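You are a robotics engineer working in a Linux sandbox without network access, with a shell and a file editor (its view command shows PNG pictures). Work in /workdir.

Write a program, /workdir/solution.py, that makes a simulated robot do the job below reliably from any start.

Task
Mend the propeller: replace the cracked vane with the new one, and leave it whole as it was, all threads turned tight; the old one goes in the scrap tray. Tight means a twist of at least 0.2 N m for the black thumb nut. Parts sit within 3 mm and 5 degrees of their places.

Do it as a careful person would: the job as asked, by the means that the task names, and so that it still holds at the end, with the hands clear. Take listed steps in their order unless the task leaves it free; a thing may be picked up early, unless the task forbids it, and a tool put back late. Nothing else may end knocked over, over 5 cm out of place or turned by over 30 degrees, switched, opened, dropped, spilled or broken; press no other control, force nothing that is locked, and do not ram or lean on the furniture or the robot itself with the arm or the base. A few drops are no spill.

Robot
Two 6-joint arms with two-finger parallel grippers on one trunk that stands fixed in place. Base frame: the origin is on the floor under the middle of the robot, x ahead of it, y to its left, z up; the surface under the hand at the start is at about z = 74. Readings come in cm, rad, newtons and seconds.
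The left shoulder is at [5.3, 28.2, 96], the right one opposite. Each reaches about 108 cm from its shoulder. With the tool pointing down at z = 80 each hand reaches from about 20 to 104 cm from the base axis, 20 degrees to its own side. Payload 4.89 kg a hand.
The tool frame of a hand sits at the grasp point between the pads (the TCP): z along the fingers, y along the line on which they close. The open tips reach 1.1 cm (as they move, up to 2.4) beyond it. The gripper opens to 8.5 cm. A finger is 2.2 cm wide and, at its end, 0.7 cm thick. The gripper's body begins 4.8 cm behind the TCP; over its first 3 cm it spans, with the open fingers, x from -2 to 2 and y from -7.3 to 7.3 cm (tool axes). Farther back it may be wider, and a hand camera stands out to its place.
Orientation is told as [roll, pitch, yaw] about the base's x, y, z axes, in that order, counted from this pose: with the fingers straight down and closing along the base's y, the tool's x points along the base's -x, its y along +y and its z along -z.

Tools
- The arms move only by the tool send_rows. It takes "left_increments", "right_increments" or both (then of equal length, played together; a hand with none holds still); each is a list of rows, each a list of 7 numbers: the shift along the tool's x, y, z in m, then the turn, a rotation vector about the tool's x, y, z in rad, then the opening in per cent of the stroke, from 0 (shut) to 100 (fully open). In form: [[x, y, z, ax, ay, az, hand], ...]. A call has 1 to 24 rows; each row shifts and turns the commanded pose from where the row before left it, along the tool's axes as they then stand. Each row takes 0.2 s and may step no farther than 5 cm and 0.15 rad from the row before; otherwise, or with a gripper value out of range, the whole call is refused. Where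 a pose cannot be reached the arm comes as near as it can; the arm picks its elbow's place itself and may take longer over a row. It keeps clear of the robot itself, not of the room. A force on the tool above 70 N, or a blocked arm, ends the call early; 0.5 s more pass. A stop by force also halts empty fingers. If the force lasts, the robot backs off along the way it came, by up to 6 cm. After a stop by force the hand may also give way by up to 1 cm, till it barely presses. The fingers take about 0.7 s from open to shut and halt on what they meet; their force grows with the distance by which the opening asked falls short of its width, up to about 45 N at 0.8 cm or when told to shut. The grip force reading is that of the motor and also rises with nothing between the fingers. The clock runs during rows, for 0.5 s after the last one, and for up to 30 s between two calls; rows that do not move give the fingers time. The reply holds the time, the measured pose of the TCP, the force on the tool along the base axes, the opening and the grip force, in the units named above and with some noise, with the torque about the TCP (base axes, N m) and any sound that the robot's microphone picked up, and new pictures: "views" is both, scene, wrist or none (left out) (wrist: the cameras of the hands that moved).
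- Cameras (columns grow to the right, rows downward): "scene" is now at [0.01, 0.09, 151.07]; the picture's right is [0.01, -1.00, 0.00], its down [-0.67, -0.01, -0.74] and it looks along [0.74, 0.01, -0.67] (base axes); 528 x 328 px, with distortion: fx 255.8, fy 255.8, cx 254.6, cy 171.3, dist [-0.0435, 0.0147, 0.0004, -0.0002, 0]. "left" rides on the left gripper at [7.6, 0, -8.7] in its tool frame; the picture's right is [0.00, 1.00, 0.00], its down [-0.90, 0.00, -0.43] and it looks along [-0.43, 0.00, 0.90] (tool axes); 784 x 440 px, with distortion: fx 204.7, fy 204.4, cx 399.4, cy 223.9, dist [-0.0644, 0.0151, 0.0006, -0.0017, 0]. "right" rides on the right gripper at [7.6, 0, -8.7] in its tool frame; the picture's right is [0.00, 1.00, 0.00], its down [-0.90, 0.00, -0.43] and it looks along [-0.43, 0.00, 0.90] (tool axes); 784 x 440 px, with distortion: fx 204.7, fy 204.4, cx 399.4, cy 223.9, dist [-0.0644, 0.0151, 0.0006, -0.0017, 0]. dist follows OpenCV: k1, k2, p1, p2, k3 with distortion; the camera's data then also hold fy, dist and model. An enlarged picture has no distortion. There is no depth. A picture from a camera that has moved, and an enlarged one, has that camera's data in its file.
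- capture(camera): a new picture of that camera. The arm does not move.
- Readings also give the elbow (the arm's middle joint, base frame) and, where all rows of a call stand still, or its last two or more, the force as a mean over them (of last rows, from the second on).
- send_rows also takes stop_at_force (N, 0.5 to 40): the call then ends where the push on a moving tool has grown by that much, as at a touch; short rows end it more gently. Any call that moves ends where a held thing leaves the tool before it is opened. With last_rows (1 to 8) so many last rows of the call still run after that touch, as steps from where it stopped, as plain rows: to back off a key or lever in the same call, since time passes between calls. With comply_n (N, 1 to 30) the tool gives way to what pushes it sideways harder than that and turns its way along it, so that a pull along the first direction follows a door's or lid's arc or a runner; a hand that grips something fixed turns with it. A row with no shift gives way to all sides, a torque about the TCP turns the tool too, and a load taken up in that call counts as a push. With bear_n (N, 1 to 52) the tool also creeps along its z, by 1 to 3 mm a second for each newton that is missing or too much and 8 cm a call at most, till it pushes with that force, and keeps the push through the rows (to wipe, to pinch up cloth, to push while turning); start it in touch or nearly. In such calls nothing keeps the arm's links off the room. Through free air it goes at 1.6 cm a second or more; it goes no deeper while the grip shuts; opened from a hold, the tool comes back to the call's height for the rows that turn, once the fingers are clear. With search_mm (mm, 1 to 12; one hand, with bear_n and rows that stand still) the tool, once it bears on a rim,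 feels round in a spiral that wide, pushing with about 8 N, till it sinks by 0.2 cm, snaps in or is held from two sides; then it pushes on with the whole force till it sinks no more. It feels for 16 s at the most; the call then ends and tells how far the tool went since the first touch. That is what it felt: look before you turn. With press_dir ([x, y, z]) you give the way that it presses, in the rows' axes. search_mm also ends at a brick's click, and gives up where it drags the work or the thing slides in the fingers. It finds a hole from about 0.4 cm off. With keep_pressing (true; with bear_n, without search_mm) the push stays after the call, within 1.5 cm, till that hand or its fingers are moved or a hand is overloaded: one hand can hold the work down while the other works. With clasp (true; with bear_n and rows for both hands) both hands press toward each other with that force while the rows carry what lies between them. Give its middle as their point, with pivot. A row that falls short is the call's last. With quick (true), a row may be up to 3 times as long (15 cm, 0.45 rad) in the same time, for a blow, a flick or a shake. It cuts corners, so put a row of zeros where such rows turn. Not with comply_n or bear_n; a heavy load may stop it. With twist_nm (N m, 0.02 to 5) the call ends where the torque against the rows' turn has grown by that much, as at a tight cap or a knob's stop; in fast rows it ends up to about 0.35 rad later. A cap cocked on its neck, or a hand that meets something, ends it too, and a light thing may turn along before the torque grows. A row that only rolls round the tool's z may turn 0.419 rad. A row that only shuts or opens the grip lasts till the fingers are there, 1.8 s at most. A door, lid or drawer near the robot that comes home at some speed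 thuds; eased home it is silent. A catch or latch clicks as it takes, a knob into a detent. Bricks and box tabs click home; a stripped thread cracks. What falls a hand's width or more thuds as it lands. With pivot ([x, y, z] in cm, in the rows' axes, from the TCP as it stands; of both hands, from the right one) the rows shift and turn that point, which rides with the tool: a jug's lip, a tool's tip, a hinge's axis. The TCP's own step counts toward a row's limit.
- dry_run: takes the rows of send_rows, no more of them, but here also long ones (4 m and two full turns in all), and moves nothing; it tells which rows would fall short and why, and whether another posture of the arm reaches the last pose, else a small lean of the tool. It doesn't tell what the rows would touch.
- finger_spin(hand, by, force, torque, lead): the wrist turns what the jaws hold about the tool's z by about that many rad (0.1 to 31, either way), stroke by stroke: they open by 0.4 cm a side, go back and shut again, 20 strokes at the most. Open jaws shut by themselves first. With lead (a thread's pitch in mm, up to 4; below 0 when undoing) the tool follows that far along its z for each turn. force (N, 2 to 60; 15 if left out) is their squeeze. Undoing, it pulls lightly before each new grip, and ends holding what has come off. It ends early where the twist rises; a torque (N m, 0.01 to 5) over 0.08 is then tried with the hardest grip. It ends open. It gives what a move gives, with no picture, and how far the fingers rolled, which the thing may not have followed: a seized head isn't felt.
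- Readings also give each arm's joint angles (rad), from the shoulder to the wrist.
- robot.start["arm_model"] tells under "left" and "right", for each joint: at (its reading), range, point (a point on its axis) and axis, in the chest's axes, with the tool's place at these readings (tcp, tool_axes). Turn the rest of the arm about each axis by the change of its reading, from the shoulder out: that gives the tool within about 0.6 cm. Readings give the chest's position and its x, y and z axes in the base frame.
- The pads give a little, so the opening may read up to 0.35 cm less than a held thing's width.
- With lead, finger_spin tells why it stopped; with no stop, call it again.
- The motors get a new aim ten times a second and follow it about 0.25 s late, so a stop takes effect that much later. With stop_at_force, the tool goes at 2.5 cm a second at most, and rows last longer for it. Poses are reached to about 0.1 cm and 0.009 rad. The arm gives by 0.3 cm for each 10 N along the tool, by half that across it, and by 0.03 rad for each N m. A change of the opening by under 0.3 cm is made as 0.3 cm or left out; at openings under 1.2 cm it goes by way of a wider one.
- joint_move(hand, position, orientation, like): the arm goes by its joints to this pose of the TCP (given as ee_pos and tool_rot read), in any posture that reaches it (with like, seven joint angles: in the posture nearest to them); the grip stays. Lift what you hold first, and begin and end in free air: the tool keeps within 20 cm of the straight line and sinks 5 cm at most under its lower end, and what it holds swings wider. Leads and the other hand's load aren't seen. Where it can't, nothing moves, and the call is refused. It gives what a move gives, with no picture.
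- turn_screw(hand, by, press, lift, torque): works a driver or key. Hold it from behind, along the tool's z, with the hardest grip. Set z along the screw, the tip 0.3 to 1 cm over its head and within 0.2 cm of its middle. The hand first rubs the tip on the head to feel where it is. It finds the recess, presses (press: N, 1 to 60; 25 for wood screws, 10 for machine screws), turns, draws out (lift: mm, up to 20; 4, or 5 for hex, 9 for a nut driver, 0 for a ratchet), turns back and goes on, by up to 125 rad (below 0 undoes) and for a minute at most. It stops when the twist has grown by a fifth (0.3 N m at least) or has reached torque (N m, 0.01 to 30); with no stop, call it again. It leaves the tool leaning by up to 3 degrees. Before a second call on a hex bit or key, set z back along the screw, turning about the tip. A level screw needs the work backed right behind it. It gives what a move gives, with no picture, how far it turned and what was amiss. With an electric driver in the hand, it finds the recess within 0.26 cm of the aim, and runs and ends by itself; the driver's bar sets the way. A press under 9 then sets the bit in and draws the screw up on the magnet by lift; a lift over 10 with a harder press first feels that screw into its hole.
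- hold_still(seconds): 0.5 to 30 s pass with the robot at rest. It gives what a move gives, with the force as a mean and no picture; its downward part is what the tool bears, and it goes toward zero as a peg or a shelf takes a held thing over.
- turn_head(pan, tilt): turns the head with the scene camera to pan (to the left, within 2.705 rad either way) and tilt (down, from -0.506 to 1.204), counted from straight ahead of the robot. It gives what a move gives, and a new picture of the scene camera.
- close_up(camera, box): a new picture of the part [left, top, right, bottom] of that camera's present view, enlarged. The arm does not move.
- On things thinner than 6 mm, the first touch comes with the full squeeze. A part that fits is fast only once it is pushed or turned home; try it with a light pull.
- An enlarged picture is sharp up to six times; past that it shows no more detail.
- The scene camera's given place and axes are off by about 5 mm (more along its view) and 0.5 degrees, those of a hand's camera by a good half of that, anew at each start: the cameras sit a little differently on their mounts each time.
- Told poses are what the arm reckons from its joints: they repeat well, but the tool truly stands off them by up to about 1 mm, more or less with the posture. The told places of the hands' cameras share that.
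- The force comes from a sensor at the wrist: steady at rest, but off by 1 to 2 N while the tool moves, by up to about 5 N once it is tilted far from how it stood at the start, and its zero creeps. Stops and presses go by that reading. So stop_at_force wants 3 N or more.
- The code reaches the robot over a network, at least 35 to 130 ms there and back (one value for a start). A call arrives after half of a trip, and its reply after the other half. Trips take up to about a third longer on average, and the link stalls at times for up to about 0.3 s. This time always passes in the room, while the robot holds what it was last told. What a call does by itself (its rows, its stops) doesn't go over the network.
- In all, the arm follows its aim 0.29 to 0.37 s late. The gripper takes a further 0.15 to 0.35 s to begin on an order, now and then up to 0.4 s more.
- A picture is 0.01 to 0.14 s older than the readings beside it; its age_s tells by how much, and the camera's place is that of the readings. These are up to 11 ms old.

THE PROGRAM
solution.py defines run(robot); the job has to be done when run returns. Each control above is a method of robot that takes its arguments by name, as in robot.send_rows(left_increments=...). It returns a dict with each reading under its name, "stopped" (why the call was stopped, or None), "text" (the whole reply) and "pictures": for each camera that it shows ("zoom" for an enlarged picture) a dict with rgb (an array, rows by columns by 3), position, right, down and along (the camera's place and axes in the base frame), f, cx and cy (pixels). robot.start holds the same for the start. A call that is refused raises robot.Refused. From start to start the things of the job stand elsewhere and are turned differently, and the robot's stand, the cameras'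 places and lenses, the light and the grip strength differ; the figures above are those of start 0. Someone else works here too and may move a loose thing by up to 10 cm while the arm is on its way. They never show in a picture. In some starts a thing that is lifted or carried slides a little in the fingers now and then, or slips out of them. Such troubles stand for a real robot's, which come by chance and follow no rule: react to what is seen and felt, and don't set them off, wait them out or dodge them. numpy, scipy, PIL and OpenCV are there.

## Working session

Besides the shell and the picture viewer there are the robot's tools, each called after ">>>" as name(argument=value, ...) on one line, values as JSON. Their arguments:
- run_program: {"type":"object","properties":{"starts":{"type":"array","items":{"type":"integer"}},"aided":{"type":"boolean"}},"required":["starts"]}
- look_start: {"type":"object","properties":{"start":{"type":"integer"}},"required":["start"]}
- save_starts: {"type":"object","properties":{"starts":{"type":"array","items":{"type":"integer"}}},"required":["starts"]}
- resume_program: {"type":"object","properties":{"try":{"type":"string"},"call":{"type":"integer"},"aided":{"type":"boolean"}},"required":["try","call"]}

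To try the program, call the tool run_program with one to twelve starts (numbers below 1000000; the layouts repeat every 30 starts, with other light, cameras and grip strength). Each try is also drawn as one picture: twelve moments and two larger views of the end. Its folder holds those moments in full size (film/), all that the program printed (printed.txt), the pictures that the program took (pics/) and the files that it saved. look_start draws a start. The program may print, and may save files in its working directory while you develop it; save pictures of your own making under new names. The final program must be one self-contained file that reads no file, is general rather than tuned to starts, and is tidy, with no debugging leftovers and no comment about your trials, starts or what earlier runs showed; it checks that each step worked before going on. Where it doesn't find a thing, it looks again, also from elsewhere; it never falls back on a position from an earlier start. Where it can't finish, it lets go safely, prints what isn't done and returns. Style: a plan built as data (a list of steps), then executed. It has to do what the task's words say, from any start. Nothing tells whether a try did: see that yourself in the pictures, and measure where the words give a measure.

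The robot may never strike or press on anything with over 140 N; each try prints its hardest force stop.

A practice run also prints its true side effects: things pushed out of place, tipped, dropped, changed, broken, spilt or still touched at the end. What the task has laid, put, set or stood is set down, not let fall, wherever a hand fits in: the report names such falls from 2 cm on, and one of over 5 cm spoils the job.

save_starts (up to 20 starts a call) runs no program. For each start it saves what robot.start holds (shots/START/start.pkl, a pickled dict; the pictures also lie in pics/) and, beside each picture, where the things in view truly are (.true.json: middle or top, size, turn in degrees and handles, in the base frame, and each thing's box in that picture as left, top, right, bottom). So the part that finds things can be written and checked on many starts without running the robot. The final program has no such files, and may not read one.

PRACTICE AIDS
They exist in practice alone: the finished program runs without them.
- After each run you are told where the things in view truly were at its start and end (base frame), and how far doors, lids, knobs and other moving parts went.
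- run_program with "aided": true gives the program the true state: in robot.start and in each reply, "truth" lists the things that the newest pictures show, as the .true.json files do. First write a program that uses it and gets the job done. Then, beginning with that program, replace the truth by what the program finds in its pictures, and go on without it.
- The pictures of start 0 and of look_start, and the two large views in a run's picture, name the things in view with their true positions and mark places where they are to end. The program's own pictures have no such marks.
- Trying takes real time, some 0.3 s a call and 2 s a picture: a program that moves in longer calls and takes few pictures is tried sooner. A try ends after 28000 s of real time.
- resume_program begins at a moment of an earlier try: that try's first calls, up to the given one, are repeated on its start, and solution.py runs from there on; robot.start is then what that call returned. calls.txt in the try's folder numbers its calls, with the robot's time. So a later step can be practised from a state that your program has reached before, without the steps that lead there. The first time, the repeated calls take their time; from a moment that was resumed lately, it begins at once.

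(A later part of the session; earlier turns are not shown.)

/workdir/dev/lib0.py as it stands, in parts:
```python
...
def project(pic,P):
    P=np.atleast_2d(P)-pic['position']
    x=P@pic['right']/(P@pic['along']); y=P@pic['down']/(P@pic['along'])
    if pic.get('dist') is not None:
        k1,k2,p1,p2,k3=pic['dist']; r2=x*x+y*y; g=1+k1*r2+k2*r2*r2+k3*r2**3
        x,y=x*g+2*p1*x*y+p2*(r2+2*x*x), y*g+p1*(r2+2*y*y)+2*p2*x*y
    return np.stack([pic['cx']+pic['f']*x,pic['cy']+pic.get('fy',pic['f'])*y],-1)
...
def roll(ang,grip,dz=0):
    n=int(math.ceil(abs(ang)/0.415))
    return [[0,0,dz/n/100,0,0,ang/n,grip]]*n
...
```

View /workdir/pics/m.png

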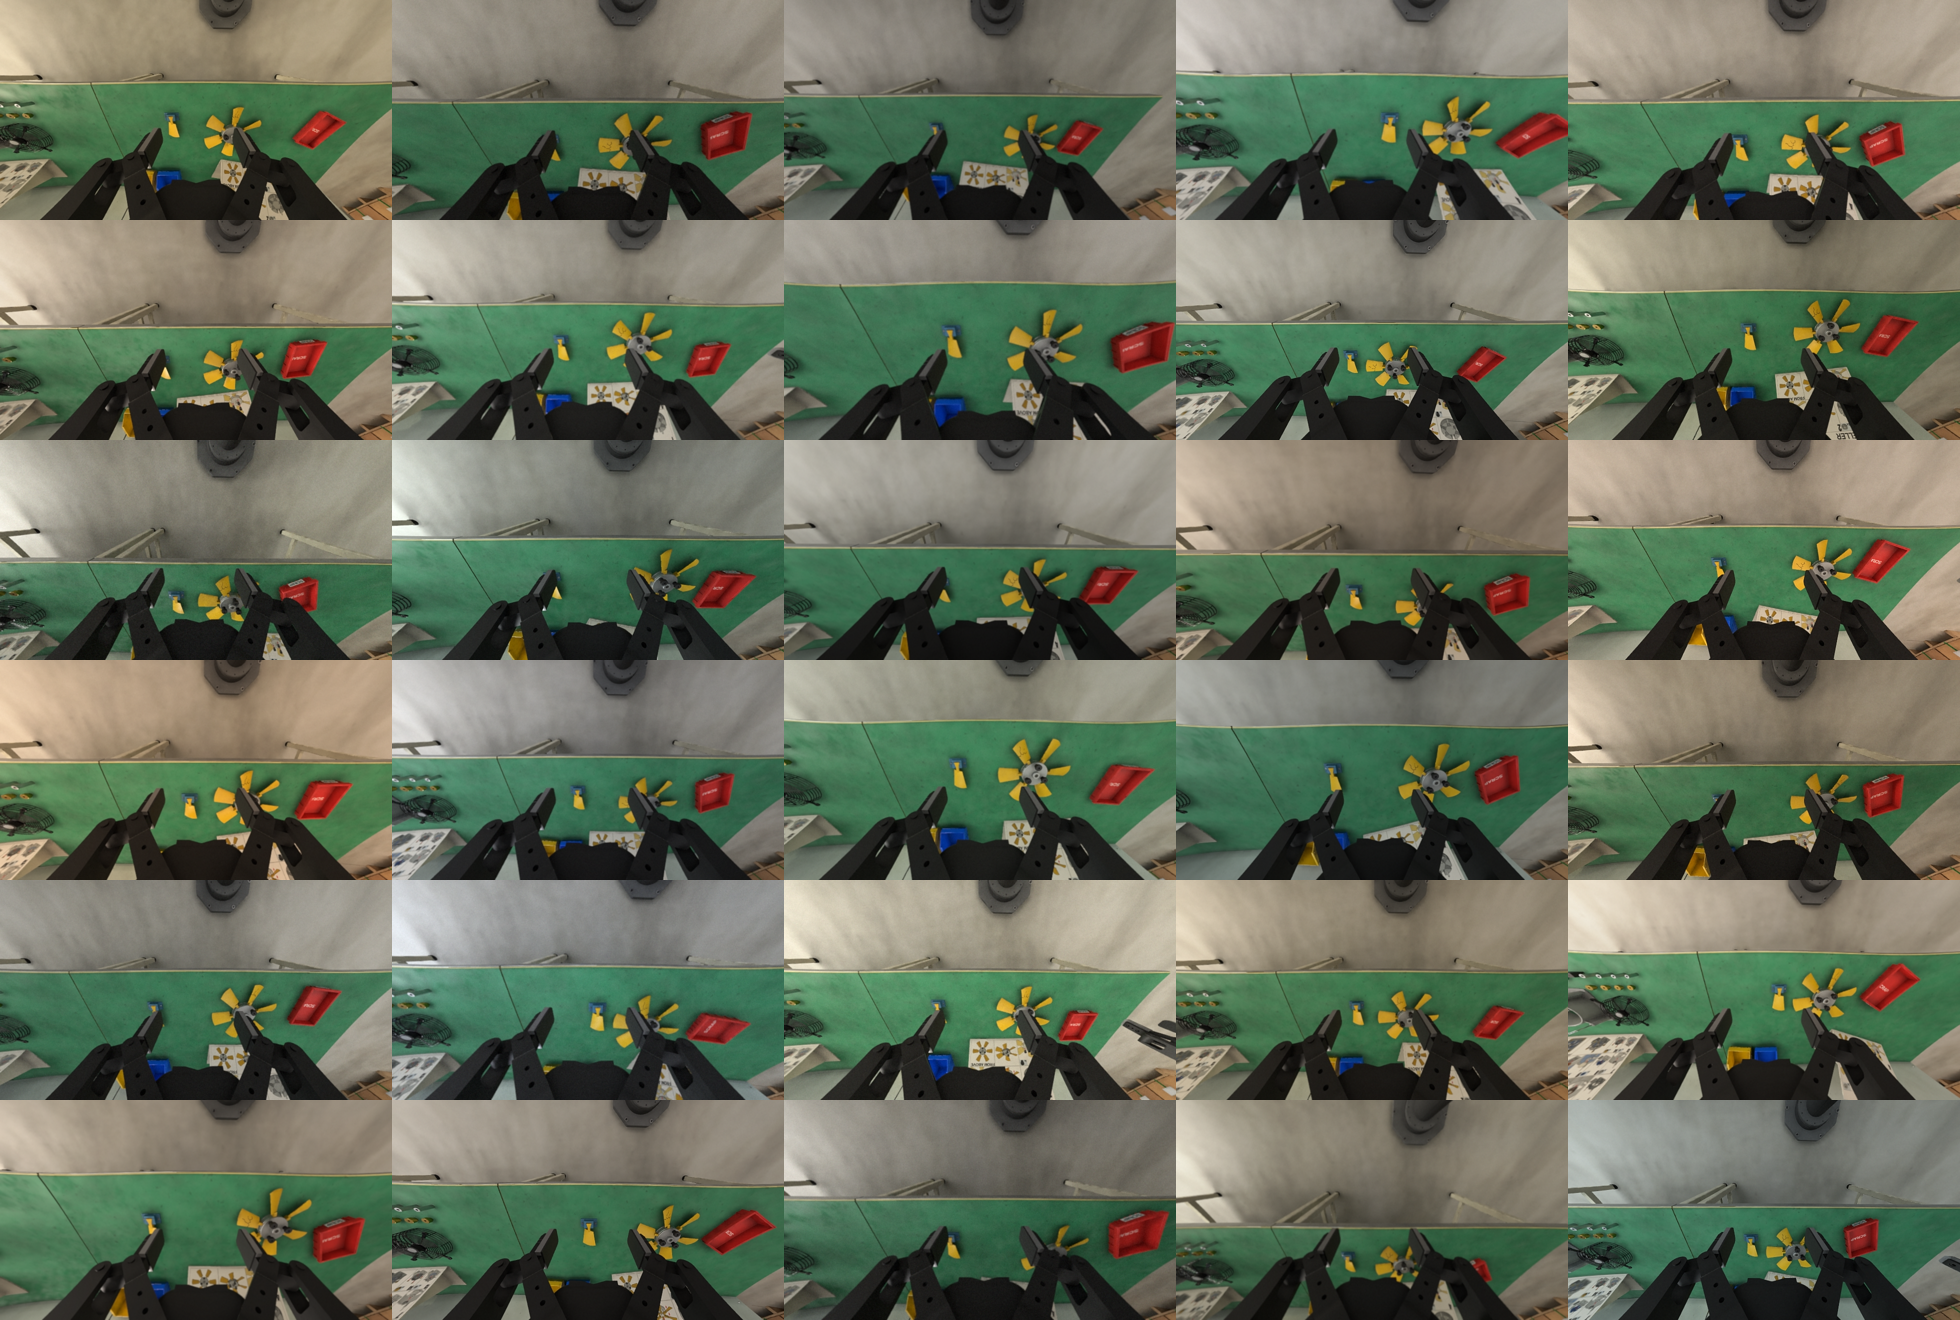

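```bash
cd /workdir; cat > dev/reach.py <<'EOF'
import pickle,json,glob,math,numpy as np
from scipy.spatial.transform import Rotation as Rot
def lay(s):
    T={}
    for f in glob.glob(f'shots/{s}/pics/*.true.json'):
        d=json.load(open(f)); 
        for t in (d if isinstance(d,list) else d.get('things',d.get('truth'))):
            if 'centre' in t: T[(t['name'],tuple(t['centre']))]=t
    return list(T.values())
if __name__=='__main__':
  for s in range(30):
    T=lay(s); g=lambda n:[t for t in T if t['name']==n]
    h=np.array(g('propeller hub')[0]['centre'][:2]); c=g('cracked vane')[0]; tr=g('scrap tray')
    nv=[t for t in g('vane') if np.linalg.norm(np.array(t['centre'][:2])-h)>14]
    R=np.array([6,-42]);L=np.array([6,42]); n=np.linalg.norm
    t=np.array(tr[0]['centre'][:2])
    lf=g('propeller leaflet')
    print(s,'hub',h,'dR %.1f dL %.1f'%(n(h-R),n(h-L)),'crack',c['yaw'],'new',nv[0]['centre'][:2] if nv else None,'tray',t,tr[0]['yaw'],'dR %.0f dL %.0f'%(n(t-R),n(t-L)),'leaf',lf[0]['centre'][:2] if lf else None, sorted(set(t['name'] for t in T)-{'propeller hub','vane','cracked vane','scrap tray','propeller leaflet','clamp plate','black thumb nut'}))
EOF
python dev/reach.py
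```

```text
0 hub [85.8 -5.6] dR 87.7 dL 92.9 crack 176.0 new [81.3, -35.5] tray [84.4 40.5] -113.0 dR 114 dL 78 leaf None []
1 hub [ 83.2 -10.7] dR 83.3 dL 93.5 crack -89.0 new [86.3, -45.5] tray [80.1 26.8] -61.0 dR 101 dL 76 leaf None []
2 hub [84.2 13.2] dR 95.7 dL 83.3 crack -174.0 new [81.3, -35.5] tray [83.6 39.8] -105.0 dR 113 dL 78 leaf None []
3 hub [81.6 -2. ] dR 85.5 dL 87.5 crack -156.0 new [81.3, -30.5] tray [85.  32.5] -119.0 dR 109 dL 80 leaf None []
4 hub [79.8 -3.5] dR 83.2 dL 86.7 crack -102.0 new [81.3, -35.5] tray [80.1 26.3] -55.0 dR 101 dL 76 leaf None []
5 hub [ 85.5 -12.2] dR 84.9 dL 96.2 crack -179.0 new [86.3, -45.5] tray [81.3 20.4] -83.0 dR 98 dL 78 leaf None []
6 hub [ 78.  -14.6] dR 77.0 dL 91.6 crack -128.0 new [81.3, -50.5] tray [88.2 24.1] -81.0 dR 105 dL 84 leaf None []
7 hub [83.3 -5.4] dR 85.5 dL 90.7 crack -175.0 new [81.3, -40.5] tray [84.3 34.1] -56.0 dR 109 dL 79 leaf None []
8 hub [ 88.5 -28.1] dR 83.7 dL 108.3 crack -94.0 new [86.3, -50.5] tray [88.4 18.4] -113.0 dR 102 dL 86 leaf None []
9 hub [77.3  0. ] dR 82.8 dL 82.8 crack -144.0 new [81.3, -35.5] tray [80.3 31.4] -101.0 dR 104 dL 75 leaf None []
10 hub [84.9 -5.8] dR 86.8 dL 92.2 crack -157.0 new [86.3, -30.5] tray [83.  25.4] -63.0 dR 102 dL 79 leaf None []
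11 hub [78.5  5.7] dR 86.8 dL 81.1 crack -107.0 new [81.3, -40.5] tray [83.8 33.9] -92.0 dR 109 dL 78 leaf None []
12 hub [84.2  5.2] dR 91.3 dL 86.4 crack -119.0 new [86.3, -35.5] tray [83.2 38.7] -90.0 dR 112 dL 77 leaf None []
13 hub [ 91.  -17.1] dR 88.6 dL 103.5 crack -148.0 new [86.3, -50.5] tray [85.3 18.5] -58.0 dR 100 dL 83 leaf None []
14 hub [80.1 12.6] dR 92.0 dL 79.7 crack -108.0 new [81.3, -35.5] tray [75.9 39. ] -106.0 dR 107 dL 70 leaf None []
15 hub [78.1 -5.7] dR 80.7 dL 86.5 crack -168.0 new [81.3, -30.5] tray [77.9 28.4] -89.0 dR 101 dL 73 leaf None []Traceback (most recent call last):
  File "/workdir/dev/reach.py", line 16, in <module>
    t=np.array(tr[0]['centre'][:2])
               ~~^^^
IndexError: list index out of range
```

```bash
cd /workdir; sed -i 's/    t=np.array(tr\[0\]\[.centre.\]\[:2\])/    tr=tr or [{"centre":[0,0],"yaw":0}]; t=np.array(tr[0]["centre"][:2])/' dev/reach.py; python dev/reach.py | tail -14 | cut -c1-130
```

```text
16 hub [83.8  4.6] dR 90.7 dL 86.3 crack -93.0 new [81.3, -30.5] tray [0 0] 0 dR 42 dL 42 leaf None []
17 hub [80.1 -8.9] dR 81.2 dL 89.9 crack -146.0 new [81.3, -40.5] tray [86.8 32.6] -95.0 dR 110 dL 81 leaf None []
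18 hub [81.1  0.9] dR 86.5 dL 85.6 crack -123.0 new [81.3, -40.5] tray [82.  30.6] -55.0 dR 105 dL 77 leaf None []
19 hub [77.3  7.1] dR 86.6 dL 79.4 crack 152.0 new [81.3, -40.5] tray [75.3 34.9] -63.0 dR 104 dL 70 leaf None []
20 hub [79.9  0.7] dR 85.3 dL 84.7 crack 163.0 new [81.3, -40.5] tray [76.6 33.3] -97.0 dR 103 dL 71 leaf None []
21 hub [ 90.5 -19.1] dR 87.5 dL 104.3 crack -164.0 new [86.3, -40.5] tray [92.7 14. ] 169.0 dR 103 dL 91 leaf None []
22 hub [81.8  2.3] dR 87.8 dL 85.6 crack -176.0 new [81.3, -40.5] tray [90.8 34.6] -90.0 dR 114 dL 85 leaf None []
23 hub [83.  -5.3] dR 85.3 dL 90.4 crack -152.0 new [81.3, -30.5] tray [0 0] 0 dR 42 dL 42 leaf None []
24 hub [ 80.9 -13.7] dR 80.1 dL 93.3 crack 165.0 new [81.3, -35.5] tray [75.6 16. ] 61.0 dR 91 dL 74 leaf None []
25 hub [79.4  5.5] dR 87.4 dL 82.0 crack -109.0 new [81.3, -40.5] tray [0 0] 0 dR 42 dL 42 leaf None []
26 hub [82.4 -5.4] dR 84.7 dL 89.9 crack -164.0 new [81.3, -40.5] tray [80.6 24.7] -121.0 dR 100 dL 77 leaf None []
27 hub [85.5  5. ] dR 92.4 dL 87.7 crack -120.0 new [81.3, -40.5] tray [75.5 35.9] -60.0 dR 104 dL 70 leaf None []
28 hub [ 87.1 -22. ] dR 83.5 dL 103.3 crack -134.0 new [86.3, -50.5] tray [0 0] 0 dR 42 dL 42 leaf None []
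29 hub [ 83.8 -23.2] dR 80.0 dL 101.5 crack -147.0 new [81.3, -45.5] tray [76.4  9.1] -65.0 dR 87 dL 78 leaf None []
```

```bash
cd /workdir; ls runs/011_start0/pics | head -40; cat dev/e8.py; cat dev/ba.py | head -60
```

```text
131_zoom.json
131_zoom.png
147_right.json
147_right.png
151_right.json
151_right.png
152_zoom.json
152_zoom.png
155_right.json
155_right.png
156_zoom.json
156_zoom.png
159_right.json
159_right.png
160_zoom.json
160_zoom.png
161_right.json
161_right.png
162_right.json
162_right.png
163_right.json
163_right.png
164_right.json
164_right.png
165_right.json
165_right.png
167_right.json
167_right.png
168_zoom.json
168_zoom.png
170_right.json
170_right.png
171_zoom.json
171_zoom.png
173_right.json
173_right.png
174_zoom.json
174_zoom.png
177_right.json
177_right.png
def run(robot):
    st={'last':robot.hold_still(seconds=0.5)}
    R=Arm(robot,'right',st); L=Arm(robot,'left',st)
    plate_off(robot,R)
    goy(R,[84.77,-5.6,82],0,grip=0); goy(R,[84.77,-5.6,79],0,step=1)
    o=R.send([[0,0,0.001,0,0,0,R.grip]]*12,stop_at_force=4); brief(R,'hub top')
    goy(R,[84.77,-5.6,82],0,grip=pc(1.6))
    o=goy(R,[80,-6,82],3.3,views='wrist')
    h=np.array([84.77,-5.6,76]); th=math.radians(191.2); d=np.array([math.cos(th),math.sin(th),0]); hub=h
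    back=h+2.6*d; phi=math.radians(25)
    p,Rr=neck_pose(back,th,3.5,77.5,phi); R.go(p,Rr); R.go(p,Rr); brief(R,'above'); snap(robot,R,hub+4*d,60,'v0')
    p,Rr=neck_pose(back,th,3.5,76.0,phi); R.go(p,Rr,step=0.5); brief(R,'near')
    p,Rr=neck_pose(back,th,3.5,75.3,phi); R.go(p,Rr,step=0.05,stop_at_force=3); brief(R,'touch')
    p,Rr=R.pose(); print('corner',p+Rr@np.array([-1.1,0,2.47])); o=snap(robot,R,hub+4*d,60,'v1'); truth(o,['cracked','hub'])
    R.go(p+[0,0,0.06],Rr)
    R.grip=0; R.send([[0,0,0,0,0,0,R.grip]]*3); brief(R,'grip'); o=snap(robot,R,hub+4*d,60,'v2'); truth(o,['cracked','hub'])
    for i in range(5):
        p,Rr=R.pose(); o=R.go(p+[0,0,0.4],Rr,step=0.2,views='wrist'); brief(R,'lift'); truth(o,['cracked','hub'])
    o=snap(robot,R,hub+4*d,60,'v3')
    st['last']=robot.hold_still(seconds=6); brief(R,'wait')
    o=snap(robot,R,hub+4*d,60,'v4'); truth(o,['cracked','hub'])
    p,Rr=R.pose(); R.go(p-[0,0,2.3],Rr,step=0.1,stop_at_force=3); brief(R,'insert'); o=snap(robot,R,hub+4*d,60,'v5');truth(o,['cracked','hub'])
    R.grip=pc(1.6); R.send([[0,0,0,0,0,0,R.grip]]*2)
    p,Rr=R.pose(); R.go(p+[0,0,3],Rr,step=1); o=snap(robot,R,hub+4*d,60,'v6'); truth(o,['cracked','hub'])
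import pickle,numpy as np,sys
from scipy.optimize import least_squares
from scipy.spatial.transform import Rotation as Rot
d='runs/008_start0/'
obs={
'nv2':dict(A=(333,97),B=(433,95),C=(360,183),D=(408,182),E=(363,262),F=(407,261),G=(309,204),H=(467,254),I=(292,418),b1=(262,105),b2=(500,105)),
'nv1':dict(A=(533,193),B=(526,270),C=(440,208),D=(437,251),E=(342,210),F=(342,250),G=(364,121),H=(360,305),I=(22,77),b1=(484,94),nb=(364,176)),
'nv3':dict(B=(230,197),A=(237,269),D=(326,208),C=(328,248),F=(421,206),E=(421,245),H=(404,158),G=(398,250),I=(686,276),b2=(278,94)),
'nv0':dict(A=(453,340),B=(374,352),E=(394,195),F=(349,205),G=(452,161),H=(293,237),b1=(508,253),b2=(306,296)),
'ns1':dict(A=(348,204),B=(419,203),I=(331,245),J=(444,281),G=(332,219),H=(438,243),E=(373,240),F=(400,240)),
'ns2':dict(I=(104,133),G=(371,156),H=(371,256),J=(172,252),E=(357,223),F=(358,237),A=(486,231),B=(476,244),nb=(371,183)),
'ns0':dict(I=(683,192),E=(412,236),A=(291,248),G=(401,223)),
}
cams={k:pickle.load(open(d+k+'.pkl','rb')) for k in obs}
names=sorted({n for o in obs.values() for n in o})
def cam(c,x):
    M=np.stack([c['right'],c['down'],c['along']],1)
    return c['position']+M@x[:3], M@Rot.from_rotvec(x[3:6]).as_matrix()
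def res(x):
    P=dict(zip(names,x[6:].reshape(-1,3))); r=[]
    for k,o in obs.items():
        c=cams[k]; p,M=cam(c,x)
        for n,uv in o.items():
            q=(P[n]-p)@M; r+=[c['cx']+c['f']*q[0]/q[2]-uv[0], c['cy']+c['f']*q[1]/q[2]-uv[1]]
    return np.r_[r,x[:3]/0.3,x[3:6]/0.005]
x0=np.r_[np.zeros(6),np.tile([79,-35.5,76],len(names))]
s=least_squares(res,x0,loss='soft_l1'); print(s.x[:6].round(4))
for n,p in zip(names,s.x[6:].reshape(-1,3)): print(n,p.round(2))
r=res(s.x); i=0
for k,o in obs.items():
    print(k,{n:r[i+2*j:i+2*j+2].round(1).tolist() for j,n in enumerate(o)}); i+=2*len(o)
```

```bash
cd /workdir; python dev/ba.py | head -14; python - <<'EOF'
from PIL import Image
W=Image.new('RGB',(1568,880))
for i,n in enumerate(['147_right','165_right']):
    W.paste(Image.open(f'runs/011_start0/pics/{n}.png').crop((200,0,592,440)).resize((784,880)),(784*i,0))
W.save('pics/m.png')
EOF
```

```text
[ 0.1456 -0.     -0.0151 -0.0014  0.0052 -0.0014]
A [ 75.23 -36.46  76.48]
B [ 75.23 -34.49  76.42]
C [ 77.27 -36.    76.24]
D [ 77.26 -34.93  76.27]
E [ 79.4  -35.95  76.18]
F [ 79.38 -34.92  76.2 ]
G [ 78.93 -37.37  74.41]
H [ 78.99 -33.59  76.48]
I [ 87.01 -38.36  73.99]
J [ 87.07 -32.48  75.99]
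b1 [ 76.14 -38.24  74.73]
b2 [ 76.1  -32.8   74.75]
nb [ 78.96 -35.97  74.58]
```

View /workdir/pics/m.png

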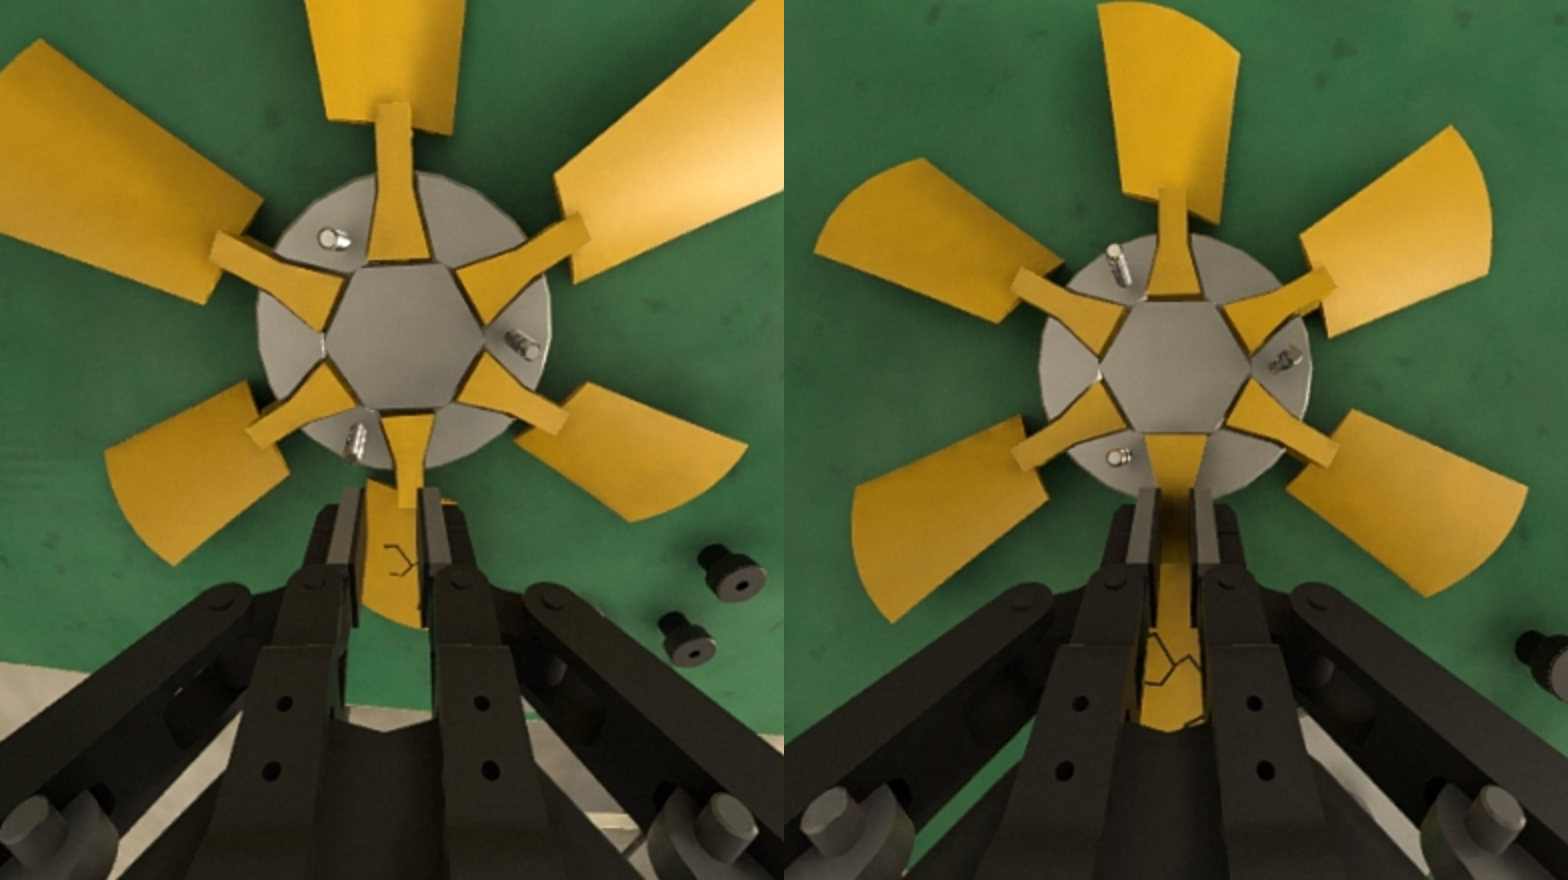

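```bash
cd /workdir; cat > dev/col.py <<'EOF'
import sys; sys.path.insert(0,'dev')
from reach import *
from lib0 import project
out={k:[] for k in ('green','yellow','red','grey','nut')}
for s in range(30):
    d=pickle.load(open(f'shots/{s}/start.pkl','rb')); T=lay(s); g=lambda n:[t for t in T if t['name']==n]
    h=np.array(g('propeller hub')[0]['centre']); 
    pts={'green':[[68,y,74] for y in range(-50,20,7)],'yellow':[np.array(t['centre'])+2*np.array([math.cos(math.radians(t['yaw'])),math.sin(math.radians(t['yaw'])),0]) for t in g('vane')],
     'red':[np.array(t['centre'])+[dx,dy,-1.3] for t in g('scrap tray') for dx in (-3,3) for dy in (-3,3)],'nut':[t['centre'] for t in g('black thumb nut')],
     'grey':[[h[0]+3.6*math.cos(a),h[1]+3.6*math.sin(a),76.9] for a in np.radians(g('propeller hub')[0]['yaw']+90+np.arange(3)*120)]}
    for cam,p in d['pictures'].items():
        for k,P in pts.items():
            if not len(P): continue
            uv=project(p,np.array(P,float)).round().astype(int); H,W=p['rgb'].shape[:2]
            c=[p['rgb'][v,u] for u,v in uv if 0<=u<W and 0<=v<(H if cam=='scene' else 245)]
            if len(c)>=2: out[k].append((cam,*np.median(c,0)))
for k,v in out.items():
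  for cams in (('scene',),('left','right')):
    a=np.array([x[1:] for x in v if x[0] in cams],float)
    if not len(a): continue
    f=np.c_[a,np.log((a[:,0]+8)/(a[:,1]+8)),np.log((a[:,2]+8)/(a[:,1]+8))]
    print(k,cams,len(a)); print(np.percentile(f,[3,15,50,85,97],axis=0).round(2).T.tolist())
EOF
python dev/col.py
```

```text
green ('scene',) 30
[[45.37, 50.38, 59.5, 68.97, 76.75], [90.98, 94.85, 107.5, 116.0, 124.54], [59.54, 66.35, 73.0, 85.98, 92.5], [-0.63, -0.61, -0.53, -0.45, -0.38], [-0.43, -0.39, -0.34, -0.26, -0.22]]
green ('left', 'right') 55
[[53.24, 58.1, 68.0, 84.6, 101.88], [99.5, 105.6, 117.0, 132.45, 158.07], [67.24, 72.0, 82.0, 95.35, 107.64], [-0.64, -0.57, -0.5, -0.4, -0.34], [-0.46, -0.39, -0.34, -0.29, -0.23]]
yellow ('scene',) 30
[[135.14, 154.0, 166.0, 184.5, 200.02], [111.52, 124.68, 131.25, 147.62, 157.52], [30.3, 34.17, 42.0, 48.15, 53.91], [0.13, 0.17, 0.21, 0.25, 0.25], [-1.21, -1.17, -1.05, -0.98, -0.88]]
yellow ('left', 'right') 17
[[141.34, 153.1, 181.0, 213.9, 221.96], [116.0, 117.5, 143.0, 160.6, 174.0], [20.68, 26.8, 34.0, 43.5, 51.18], [0.18, 0.21, 0.23, 0.28, 0.29], [-1.53, -1.45, -1.27, -1.09, -0.97]]
red ('scene',) 26
[[80.75, 113.12, 128.75, 146.75, 168.62], [25.5, 28.0, 31.0, 38.75, 41.5], [19.88, 24.0, 28.0, 33.12, 38.12], [0.6, 1.16, 1.25, 1.31, 1.36], [-0.21, -0.17, -0.11, -0.05, -0.01]]
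red ('left', 'right') 14
[[126.82, 144.82, 153.0, 170.18, 197.29], [29.98, 36.72, 41.5, 50.65, 60.21], [25.14, 29.92, 36.0, 47.62, 53.66], [1.03, 1.11, 1.2, 1.27, 1.31], [-0.17, -0.16, -0.11, -0.06, -0.05]]
grey ('scene',) 30
[[48.09, 72.05, 83.5, 102.65, 123.65], [47.09, 75.0, 86.0, 100.6, 114.04], [41.48, 67.35, 80.5, 94.95, 104.82], [-0.06, -0.04, 0.01, 0.05, 0.08], [-0.14, -0.11, -0.06, -0.02, 0.05]]
grey ('left', 'right') 5
[[103.4, 107.0, 119.0, 140.5, 148.9], [101.88, 107.4, 115.0, 136.9, 149.38], [94.08, 98.4, 110.5, 127.1, 141.02], [-0.02, -0.01, 0.02, 0.04, 0.05], [-0.11, -0.1, -0.07, -0.04, -0.02]]
nut ('scene',) 30
[[12.87, 15.35, 32.5, 55.95, 96.08], [11.87, 15.35, 32.5, 59.65, 88.86], [7.48, 11.35, 23.5, 51.0, 80.47], [-0.11, -0.07, 0.01, 0.12, 0.16], [-0.48, -0.27, -0.11, -0.05, 0.05]]
nut ('left', 'right') 6
[[20.72, 21.62, 37.0, 52.12, 53.62], [19.02, 21.12, 35.5, 48.5, 52.1], [15.38, 16.88, 30.0, 45.38, 49.88], [0.0, 0.01, 0.04, 0.07, 0.08], [-0.16, -0.15, -0.14, -0.06, -0.04]]
```

```bash
mkdir -p /workdir/src; cd /workdir; cat > src/a_base.py <<'EOF'
"""Mend the propeller: swap its cracked vane for the new one and screw it together again.

Lengths are in cm and angles in rad.  A pose is a 4 x 4 matrix in the base frame.
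"""
import math
from collections import namedtuple

import cv2
import numpy as np
from scipy.ndimage import gaussian_filter1d
from scipy.optimize import least_squares
from scipy.spatial.transform import Rotation

# ------------------------------------------------------------------ dimensions

BENCH = 74.0
HUB_RADIUS, HUB_TOP = 5.15, 2.2
STUD_CIRCLE, STUD_TOP = 3.8, 4.6
ROOT_CIRCLE, ROOT_FLOOR, ROOT_HEIGHT = 2.6, 0.7, 1.6
PROPELLER_RADIUS = 15.2
PLATE_SEAT, PLATE_THICK, BOSS_TOP = 2.3, 0.6, 1.9
NUT_SEAT, NUT_HEIGHT, NUT_WIDTH = 2.9, 2.3, 2.4
THREAD_PITCH, THREAD_LENGTH = 0.1, 0.63
TRAY_LENGTH, TRAY_WIDTH, TRAY_RIM, TRAY_FLOOR = 19.0, 13.0, 3.5, 0.4
FULL_GAP = 8.53
SIXTH = math.pi / 3
UP = np.array([0.0, 0.0, 1.0])


class Trouble(Exception):
    """A step could not be done."""


class Lost(Trouble):
    """The held thing has left the fingers, or was never caught."""


# -------------------------------------------------------------------- geometry

def turned(vector):
    return Rotation.from_rotvec(vector).as_matrix()


def pose(x=0.0, y=0.0, z=0.0, yaw=0.0, pitch=0.0, roll=0.0):
    result = np.eye(4)
    result[:3, :3] = Rotation.from_euler("xyz", [roll, pitch, yaw]).as_matrix()
    result[:3, 3] = x, y, z
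    return result


def twist(six):
    """The pose made of a shift and a rotation vector."""
    result = np.eye(4)
    result[:3, :3] = turned(six[3:])
    result[:3, 3] = six[:3]
    return result


def untwist(frame):
    return np.r_[frame[:3, 3], Rotation.from_matrix(frame[:3, :3]).as_rotvec()]


def inverse(frame):
    return np.linalg.inv(frame)


def apply(frame, points):
    return np.asarray(points, float) @ frame[:3, :3].T + frame[:3, 3]


def place(frame):
    return frame[:3, 3].copy()


def heading(frame):
    return math.atan2(frame[1, 0], frame[0, 0])


def tilt(frame):
    return math.acos(np.clip(frame[2, 2], -1, 1))


def raised(frame, height):
    return pose(z=height) @ frame


def at_height(frame, z):
    return raised(frame, z - frame[2, 3])


def wrap(angle):
    return (angle + math.pi) % (2 * math.pi) - math.pi


def bearing(start, end):
    return math.atan2(end[1] - start[1], end[0] - start[0])


def apart(a, b):
    """Distance in the plan view."""
    return math.hypot(a[0] - b[0], a[1] - b[1])


FINGERS_DOWN = np.diag([-1.0, 1.0, -1.0, 1.0])


def tool(point, yaw, lean=0.0):
    """A tool pose.  The camera lies behind the fingers as seen along yaw; lean tips the wrist forward."""
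    return pose(*point, yaw=yaw, pitch=lean) @ FINGERS_DOWN


def finger_length(gap):
    return float(np.interp(gap, [0, 1.2, 2.4, 4, 7, FULL_GAP], [2.44, 2.48, 2.44, 2.28, 1.63, 1.16]))


# ---------------------------------------------------------------------- shapes

# A part is a convex body.  Its ink names the picture channel in which its outline shows;
# it is hidden by the parts of its own layer and above.
Part = namedtuple("Part", "points ink layer")


def ring(radius, z, x=0.0, y=0.0, count=40):
    angles = np.linspace(0, 2 * math.pi, count, endpoint=False)
    return np.c_[x + radius * np.cos(angles), y + radius * np.sin(angles), np.full(count, z)]


def box(xs, ys, zs):
    return np.array([[x, y, z] for x in xs for y in ys for z in zs], float)


def moved(parts, frame):
    return [part._replace(points=apply(frame, part.points)) for part in parts]


def blade_point(along, across):
    """A point of the blade's upper face; along runs from 0 to 1 and across from -1 to 1."""
    u = 3.8 + along * (8.1 + 0.45 * (1 - across ** 2))
    return [u, across * (1.89 + 1.04 * along), 0.87 + across * (1.03 - 0.03 * along)]


def vane_parts(sunk=0.0):
    """The origin is under the back of the root and x runs to the tip; sunk is the root's hidden depth."""
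    top = ROOT_HEIGHT
    root = [[u, side * half, z] for u, half in ((0, 1.0), (2.0, 0.51)) for side in (-1, 1) for z in (sunk, top)]
    face = np.array([blade_point(a, b) for a in (0, 1) for b in np.linspace(-1, 1, 7)])
    return [Part(np.array(root), "yellow", 2),
            Part(box((1.8, 2.7), (-0.51, 0.51), (sunk, top)), "yellow", 2),
            Part(box((2.6, 4.15), (-0.51, 0.51), (0, top)), "yellow", 2),
            Part(np.r_[face, face - 0.2 * UP], "blade", 1)]


def plate_parts(holes):
    parts = [Part(ring(5.15, PLATE_THICK - 0.03), "grey", 3),
             Part(np.r_[ring(1.5, PLATE_THICK), ring(1.5, BOSS_TOP)], None, 4),
             Part(ring(0.66, BOSS_TOP), "black", 5)]
    if holes:
        parts += [Part(ring(0.36, PLATE_THICK, *place(stud_pose(k))[:2], 16), "hole", 4) for k in range(3)]
    return parts


def nut_parts():
    head = np.r_[ring(1.2, 1.35), ring(1.2, NUT_HEIGHT - 0.07), ring(1.13, NUT_HEIGHT)]
    return [Part(head, "black", 6), Part(np.r_[ring(0.75, 0), ring(0.75, 1.4)], "black", 6),
            Part(ring(0.32, NUT_HEIGHT, count=16), "bore", 7)]


def slot_pose(k, droop=0.0):
    """Where vane k sits in the hub, whose x runs along the vane that is to be changed."""
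    sag = pose(x=2.4) @ pose(pitch=droop) @ pose(x=-2.4)
    return pose(yaw=k * SIXTH) @ pose(x=ROOT_CIRCLE, z=ROOT_FLOOR) @ sag


def stud_pose(k, z=0.0):
    """Stud k in the frame of the plate, whose x runs between two studs."""
    return pose(yaw=SIXTH + 2 * k * SIXTH) @ pose(x=STUD_CIRCLE, z=z)


def gripper_parts(gap):
    tip, half = finger_length(gap), gap / 2
    parts = [box((-3.8, 3.8), (-4.2, 4.2), (-7.5, -4.9))[[0, 1, 2, 3, 4, 5, 6, 7]] * [0.6, 1, 1]]
    for side in (-1, 1):
        inner = side * (half - 0.04)
        parts += [box((-1.16, 1.16), (inner, side * (half + 0.8)), (tip + 0.06, tip - 4)),
                  box((-0.9, 0.9), (inner, side * (half + 1.5)), (tip - 0.6, tip - 5)),
                  np.r_[box((-2, 2), (inner, side * (half + 3.9)), (tip - 3.9,)),
                        box((-2, 2), (side * 0.5, side * 7.6), (-6.5,))]]
    return parts
EOF
cat > src/b_vision.py <<'EOF'


# ---------------------------------------------------------------------- vision

class View:
    """A picture, its camera, and the hand (pose and opening) that stands in its way."""

    def __init__(self, picture, correction=np.eye(4), hand=None, gap=FULL_GAP):
        self.rgb = picture["rgb"].astype(np.float32)
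        self.told = np.eye(4)
        self.told[:3] = np.column_stack([picture[key] for key in ("right", "down", "along", "position")])
        self.camera = self.told @ correction
        self.focal = np.array([picture["f"], picture.get("fy", picture["f"])])
        self.centre = np.array([picture["cx"], picture["cy"]])
        self.distortion = picture.get("dist")
        self.clear = np.ones(self.rgb.shape[:2], np.uint8)
        self.hand = hand
        if hand is not None:
            for body in gripper_parts(gap):
                fill(self.clear, self.project(apply(hand, body)), 0)
        self.inks = {}

    def project(self, points, camera=None):
        local = apply(inverse(self.camera if camera is None else camera), points)
        flat = local[..., :2] / np.maximum(local[..., 2:], 0.3)
        if self.distortion is not None:
            k1, k2, p1, p2, k3 = self.distortion
            x, y = np.clip(flat[..., 0], -4, 4), np.clip(flat[..., 1], -4, 4)
            r2 = x * x + y * y
            gain = 1 + r2 * (k1 + r2 * (k2 + r2 * k3))
            flat = np.stack([x * gain + 2 * p1 * x * y + p2 * (r2 + 2 * x * x),
                             y * gain + 2 * p2 * x * y + p1 * (r2 + 2 * y * y)], -1)
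        return self.centre + self.focal * flat

    def scale(self, points):
        """Pixels per cm at these points."""
        return self.focal[0] / np.maximum(apply(inverse(self.camera), points)[..., 2], 0.3)

    def ink(self, name):
        """A channel that is about 1 higher inside a part of that ink than outside it."""
        if name not in self.inks:
            red, green, blue = cv2.split(self.rgb)
            if name in ("yellow", "blade"):
                channel = (red - blue) / 130
            elif name == "grey":
                channel = np.log(red + 25) * 1.3
            elif name == "bore":
                channel = -np.log(red + green + blue + 25) * 1.5
            elif name == "red":
                channel = np.log((red + 10) / (green + 10)) * 0.6
            else:
                channel = -np.log(red + green + blue + 45)
            self.inks[name] = channel
        return self.inks[name]

    def sample(self, image, pixels):
        pixels = np.clip(pixels, -1e4, 1e4).astype(np.float32)
        return cv2.remap(image, pixels[..., 0], pixels[..., 1], cv2.INTER_LINEAR)


def fill(image, pixels, value):
    hull = cv2.convexHull(np.round(np.clip(pixels, -8000, 8000) * 8).astype(np.int32))
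    cv2.fillConvexPoly(image, hull, value, shift=3)


def colours(rgb):
    red, green, blue = np.moveaxis(rgb + 8.0, -1, 0)
    warm, cool = np.log(red / green), np.log(blue / green)
    glare = (green > 215) & (warm > 0) & (cool < -0.12)
    return {"green": (warm < -0.2) & (cool < -0.04),
            "yellow": (warm > -0.05) & (warm < 0.6) & (cool < -0.5) & (red > 60) | glare,
            "red": (warm > 0.7) & (red > 45),
            "grey": (abs(warm) < 0.2) & (abs(cool) < 0.35) & (green > 55),
            "black": (warm > -0.2) & (np.maximum(red, np.maximum(green, blue)) < 72)}


class Plan:
    """Pictures laid onto a level plane: a map of colours, with rows along x and columns along y."""

    def __init__(self, views, centre, half, z, scale):
        self.scale, self.z = scale, z
        half = np.broadcast_to(half, 2)
        self.corner = np.array(centre[:2]) - half
        rows, columns = np.indices((2 * half * scale).astype(int) + 1)
        self.points = np.dstack([self.corner[0] + rows / scale, self.corner[1] + columns / scale,
                                 np.full(rows.shape, z)])
        self.seen = np.zeros(rows.shape, bool)
        rgb = np.zeros(rows.shape + (3,), np.float32)
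        sharpest = np.zeros(rows.shape)
        for view in views:
            pixels = view.project(self.points)
            sharpness = view.scale(self.points) / (1 + np.sum(((pixels - view.centre) / view.focal) ** 2, -1))
            better = (view.sample(view.clear.astype(np.float32), pixels) > 0.99) & (sharpness > sharpest)
            blur = max(0.5, 0.4 * float(view.scale([*centre[:2], z])) / scale)
            rgb[better] = view.sample(cv2.GaussianBlur(view.rgb, (0, 0), min(blur, 6)), pixels)[better]
            sharpest[better] = sharpness[better]
            self.seen |= better
        self.rgb = rgb
        self.colour = {name: mask & self.seen for name, mask in colours(rgb).items()}

    def cells(self, points):
        return (np.asarray(points)[..., :2] - self.corner)[..., ::-1] * self.scale

    def matches(self, patches, yaws, allowed=None):
        """The best (score, pose) for patches [(points, colour)] that lie on the green bench."""
        size = int((max(np.abs(points[:, :2]).max() for points, _ in patches) * 1.15 + 2) * self.scale)
        rim = cv2.getStructuringElement(cv2.MORPH_ELLIPSE, (2 * int(1.4 * self.scale) + 1,) * 2)
        votes = {name: (2.0 * mask - self.seen).astype(np.float32) for name, mask in self.colour.items()}
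        best = (-1.0, None)
        for yaw in yaws:
            stencil = {}
            for points, colour in patches:
                canvas = stencil.setdefault(colour, np.zeros((2 * size + 1,) * 2, np.uint8))
                fill(canvas, size + apply(pose(yaw=yaw), points)[:, 1::-1] * self.scale, 1)
            body = np.max(list(stencil.values()), 0)
            stencil["green"] = cv2.dilate(body, rim) - body
            score = sum(cv2.filter2D(votes[name], -1, canvas.astype(np.float32), borderType=cv2.BORDER_CONSTANT)
                        for name, canvas in stencil.items()) / sum(int(c.sum()) for c in stencil.values())
            if allowed is not None:
                score[~allowed] = -1
            cell = np.unravel_index(score.argmax(), score.shape)
            if score[cell] > best[0]:
                best = (float(score[cell]), pose(*self.points[cell][:2], BENCH, yaw))
        return best

    def within(self, point, distance):
        return np.hypot(self.points[..., 0] - point[0], self.points[..., 1] - point[1]) <= distance


def outline(view, parts, frame, screens):
    """Visible outline points of the parts: (ink, points in the parts' frame, outward normals in the picture)."""
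    shapes = [view.project(apply(frame, part.points)) for part in parts]
    free = view.clear.copy()
    for body in screens:
        fill(free, view.project(body), 0)
    height, width = free.shape
    polygons = [cv2.convexHull(shape.astype(np.float32), returnPoints=False)[:, 0] for shape in shapes]
    for index, part in enumerate(parts):
        if part.ink is None:
            continue
        first, second = polygons[index], np.roll(polygons[index], -1)
        sides = shapes[index][second] - shapes[index][first]
        lengths = np.linalg.norm(sides, axis=1) + 1e-9
        run = np.r_[0, np.cumsum(lengths)]
        scale = float(view.scale(apply(frame, part.points.mean(0))))
        stations = np.linspace(0, run[-1], int(np.clip(run[-1] / max(3, 0.15 * scale), 12, 70)), endpoint=False)
        stations += 0.5 * stations[1]
        side = np.searchsorted(run, stations) - 1
        share = ((stations - run[side]) / lengths[side])[:, None]
        points = part.points[first[side]] * (1 - share) + part.points[second[side]] * share
        pixels = view.project(apply(frame, points))
        normals = (sides / lengths[:, None])[side] @ [[0, -1], [1, 0]]
        normals *= np.sign(np.sum(normals * (pixels - shapes[index].mean(0)), 1))[:, None]
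        mask = free.copy()
        for other, shape in zip(parts, shapes):
            if other is not part and (other.layer >= part.layer or {other.ink, part.ink} == {"yellow", "blade"}):
                fill(mask, shape, 0)
        keep = np.all((pixels > 4) & (pixels < [width - 5, height - 5]), 1)
        for step in (1.5, 1.5 + 0.12 * scale):
            keep &= view.sample(mask, (pixels + step * normals)[None])[0] > 0
        if keep.any():
            yield part.ink, points[keep], normals[keep]


def find_edges(view, ink, pixels, normals, reach):
    """How far along its normal each outline point's edge lies, in pixels; NaN where none shows."""
    steps = np.linspace(-1, 1, 41)
    reach = np.maximum(reach, 3.0)
    line = pixels[:, None] + (reach[:, None] * steps * 1.25)[..., None] * normals[:, None]
    across = (normals @ [[0, 1], [-1, 0]])[:, None]
    profile = np.mean([view.sample(view.ink(ink), line + k * across) for k in (-1.5, 0, 1.5)], 0)
    spacing = float(np.median(reach)) * 1.25 / 20
    width = max(1.0, 1.1 / spacing)
    drop = -gaussian_filter1d(profile, width, axis=1, order=1, mode="nearest") * width * 2.5
    peak = np.clip((drop * (1 - 0.6 * steps ** 2)).argmax(1), 1, 39)
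    rows = np.arange(len(peak))
    before, here, after = drop[rows, peak - 1], drop[rows, peak], drop[rows, peak + 1]
    fraction = np.clip(0.5 * (after - before) / np.maximum(2 * here - before - after, 1e-6), -1, 1)
    offsets = (peak + fraction - 20) / 20 * reach * 1.25
    return np.where((here > 0.12) & (abs(offsets) < 1.1 * reach), offsets, np.nan)


Fit = namedtuple("Fit", "pose share count correction")
WEIGHTS = {"blade": 0.25, "black": 1.5, "hole": 1.5, "bore": 1.5}
CAMERA_SPREAD = np.array([0.3, 0.3, 0.4, 0.006, 0.006, 0.006])


def fit(views, parts, start, spread, reaches=(0.5, 0.25, 0.12), screens=(), calibrate=False):
    """Lay the parts' outline on the edges in the views.

    spread says how far each of the six freedoms may be off start, in the parts' frame (0 holds it).
    share tells how much of the visible outline was found.  calibrate also solves for the camera's mount.
    """
    spread = np.r_[spread, CAMERA_SPREAD if calibrate else np.zeros(6)]
    loose = spread > 0
    values = np.zeros(12)
    mount = inverse(views[0].told) @ views[0].camera

    def misses(free, marks):
        trial = np.zeros(12)
        trial[loose] = free
        frame, correction = start @ twist(trial[:6]), mount @ twist(trial[6:])
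        return np.concatenate([np.sum((view.project(apply(frame, points), view.told @ correction) - targets)
                                      * normals, 1) / scale for view, points, normals, targets, scale in marks])

    share = count = 0
    for reach in reaches:
        frame, marks, weights, count = start @ twist(values[:6]), [], [], 0
        for view in views:
            view.camera = view.told @ mount @ twist(values[6:])
            for ink, points, normals in outline(view, parts, frame, screens):
                pixels, scale = view.project(apply(frame, points)), view.scale(apply(frame, points))
                slack = 0.3 if ink == "blade" else 0
                offsets = find_edges(view, ink, pixels, normals, max(reach, slack) * scale)
                found = ~np.isnan(offsets)
                count += len(found)
                marks.append((view, points[found], normals[found],
                              (pixels + offsets[:, None] * normals)[found], scale[found]))
                weights.append(np.full(found.sum(), WEIGHTS.get(ink, 1.0)))
        if sum(map(len, weights)) < 8:
            return Fit(frame, 0.0, count, mount)
        weights = np.concatenate(weights)
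        noise = 0.3 * reach

        def cost(free):
            errors = misses(free, marks) * weights / noise
            softened = np.sign(errors) * np.sqrt(np.log1p(errors ** 2))
            return np.r_[softened, free / spread[loose]]

        values[loose] = least_squares(cost, values[loose], x_scale=spread[loose], max_nfev=20).x
        share = float(np.sum(abs(misses(values[loose], marks)) * np.minimum(weights, 1) < 0.6 * reach)) / count
    return Fit(start @ twist(values[:6]), share, count, mount @ twist(values[6:]))
EOF
cat > dev/vis.py <<'EOF'
import pickle,math,sys,time,numpy as np,cv2
from PIL import Image
exec(open('/workdir/src/a_base.py').read()+open('/workdir/src/b_vision.py').read())
def load(path,corr=np.eye(4)):
    d=pickle.load(open(path+'.pkl','rb')); d['rgb']=np.array(Image.open(path+'.png'))[...,:3]
    H=None
    if 'pose' in d: H=np.eye(4); H[:3,3],H[:3,:3]=d['pose']
    v=View(d,corr,H,d.get('gap',8.53)); v.truth=d.get('truth'); return v
def draw(v,parts,frame,screens=(),reach=0.12):
    im=v.rgb.astype(np.uint8).copy()
    cs,_=cv2.findContours(1-v.clear,cv2.RETR_LIST,cv2.CHAIN_APPROX_NONE); cv2.drawContours(im,cs,-1,(0,255,255),1)
    for ink,P,n in outline(v,parts,frame,screens):
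        px=v.project(apply(frame,P)); sc=v.scale(apply(frame,P)); off=find_edges(v,ink,px,n,max(reach,0.3 if ink=='blade' else 0)*sc)
        for p,nn,o in zip(px,n,off):
            if np.isnan(o): cv2.circle(im,tuple(np.round(p).astype(int)),2,(255,0,0),-1)
            else:
                cv2.line(im,tuple(np.round(p).astype(int)),tuple(np.round(p+o*nn).astype(int)),(255,0,255),1); cv2.circle(im,tuple(np.round(p).astype(int)),1,(0,0,255),-1)
    return im
def mont(ims,cols=2,name='/workdir/pics/m.png'):
    h=max(i.shape[0] for i in ims); w=max(i.shape[1] for i in ims)
    W=np.zeros((h*((len(ims)+cols-1)//cols),w*cols,3),np.uint8)
    for k,i in enumerate(ims): W[h*(k//cols):h*(k//cols)+i.shape[0],w*(k%cols):w*(k%cols)+i.shape[1]]=i
    Image.fromarray(W).save(name)
def show(T): return np.r_[T[:3,3].round(3),np.degrees(Rotation.from_matrix(T[:3,:3]).as_euler('xyz'))[::-1].round(2)].tolist()
EOF
cat > dev/t1.py <<'EOF'
exec(open('dev/vis.py').read())
def hub_parts(plate,nuts,vanes=range(6),droop=0):
    parts=[]
    for k in vanes: parts+=moved(vane_parts(1.4),slot_pose(k,droop))
    D=pose(yaw=-SIXTH/2+SIXTH)   # studs at vane -30+... see below
    if plate: parts+=moved(plate_parts(False),pose(z=PLATE_SEAT+(0.1 if droop else 0)))
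    else: parts+=[Part(ring(HUB_RADIUS,HUB_TOP-0.05),'grey',0)]
    for k in nuts: parts+=moved(nut_parts(),pose(yaw=-SIXTH/2)@stud_pose(k,NUT_SEAT))
    return parts
if __name__=='__main__':
  vs=[load(f'runs/007_start0/asm{k}') for k in range(5)]
  P=hub_parts(True,range(3))
  t=time.time(); f=fit(vs,P,pose(85.8,-5.6,74,math.radians(-124)),[1,1,0,0,0,.1],(0.6,0.3,0.12,0.1),calibrate=True); print(time.time()-t,show(f.pose),f.share,f.count,untwist(f.correction).round(4))
  for v in vs:
    g=fit([v],P,f.pose,[1,1,0,0,0,.1]); print(show(g.pose),g.share)
  mont([draw(v,P,f.pose) for v in vs[:4]])
EOF
python dev/t1.py
```

```text
2.839698314666748 [85.797, -5.56, 74.0, -124.01, 0.0, 0.0] 0.9076391886059559 2317 [ 0.244  -0.1076  0.0876 -0.0123  0.0005 -0.0005]
[85.792, -5.555, 74.0, -124.04, 0.0, 0.0] 0.9615384615384616
[85.795, -5.564, 74.0, -124.01, 0.0, 0.0] 0.9504310344827587
[85.79, -5.552, 74.0, -124.01, 0.0, 0.0] 0.9431072210065645
[85.799, -5.576, 74.0, -124.01, 0.0, 0.0] 0.9202586206896551
[85.806, -5.544, 74.0, -124.07, 0.0, 0.0] 0.9478260869565217
```

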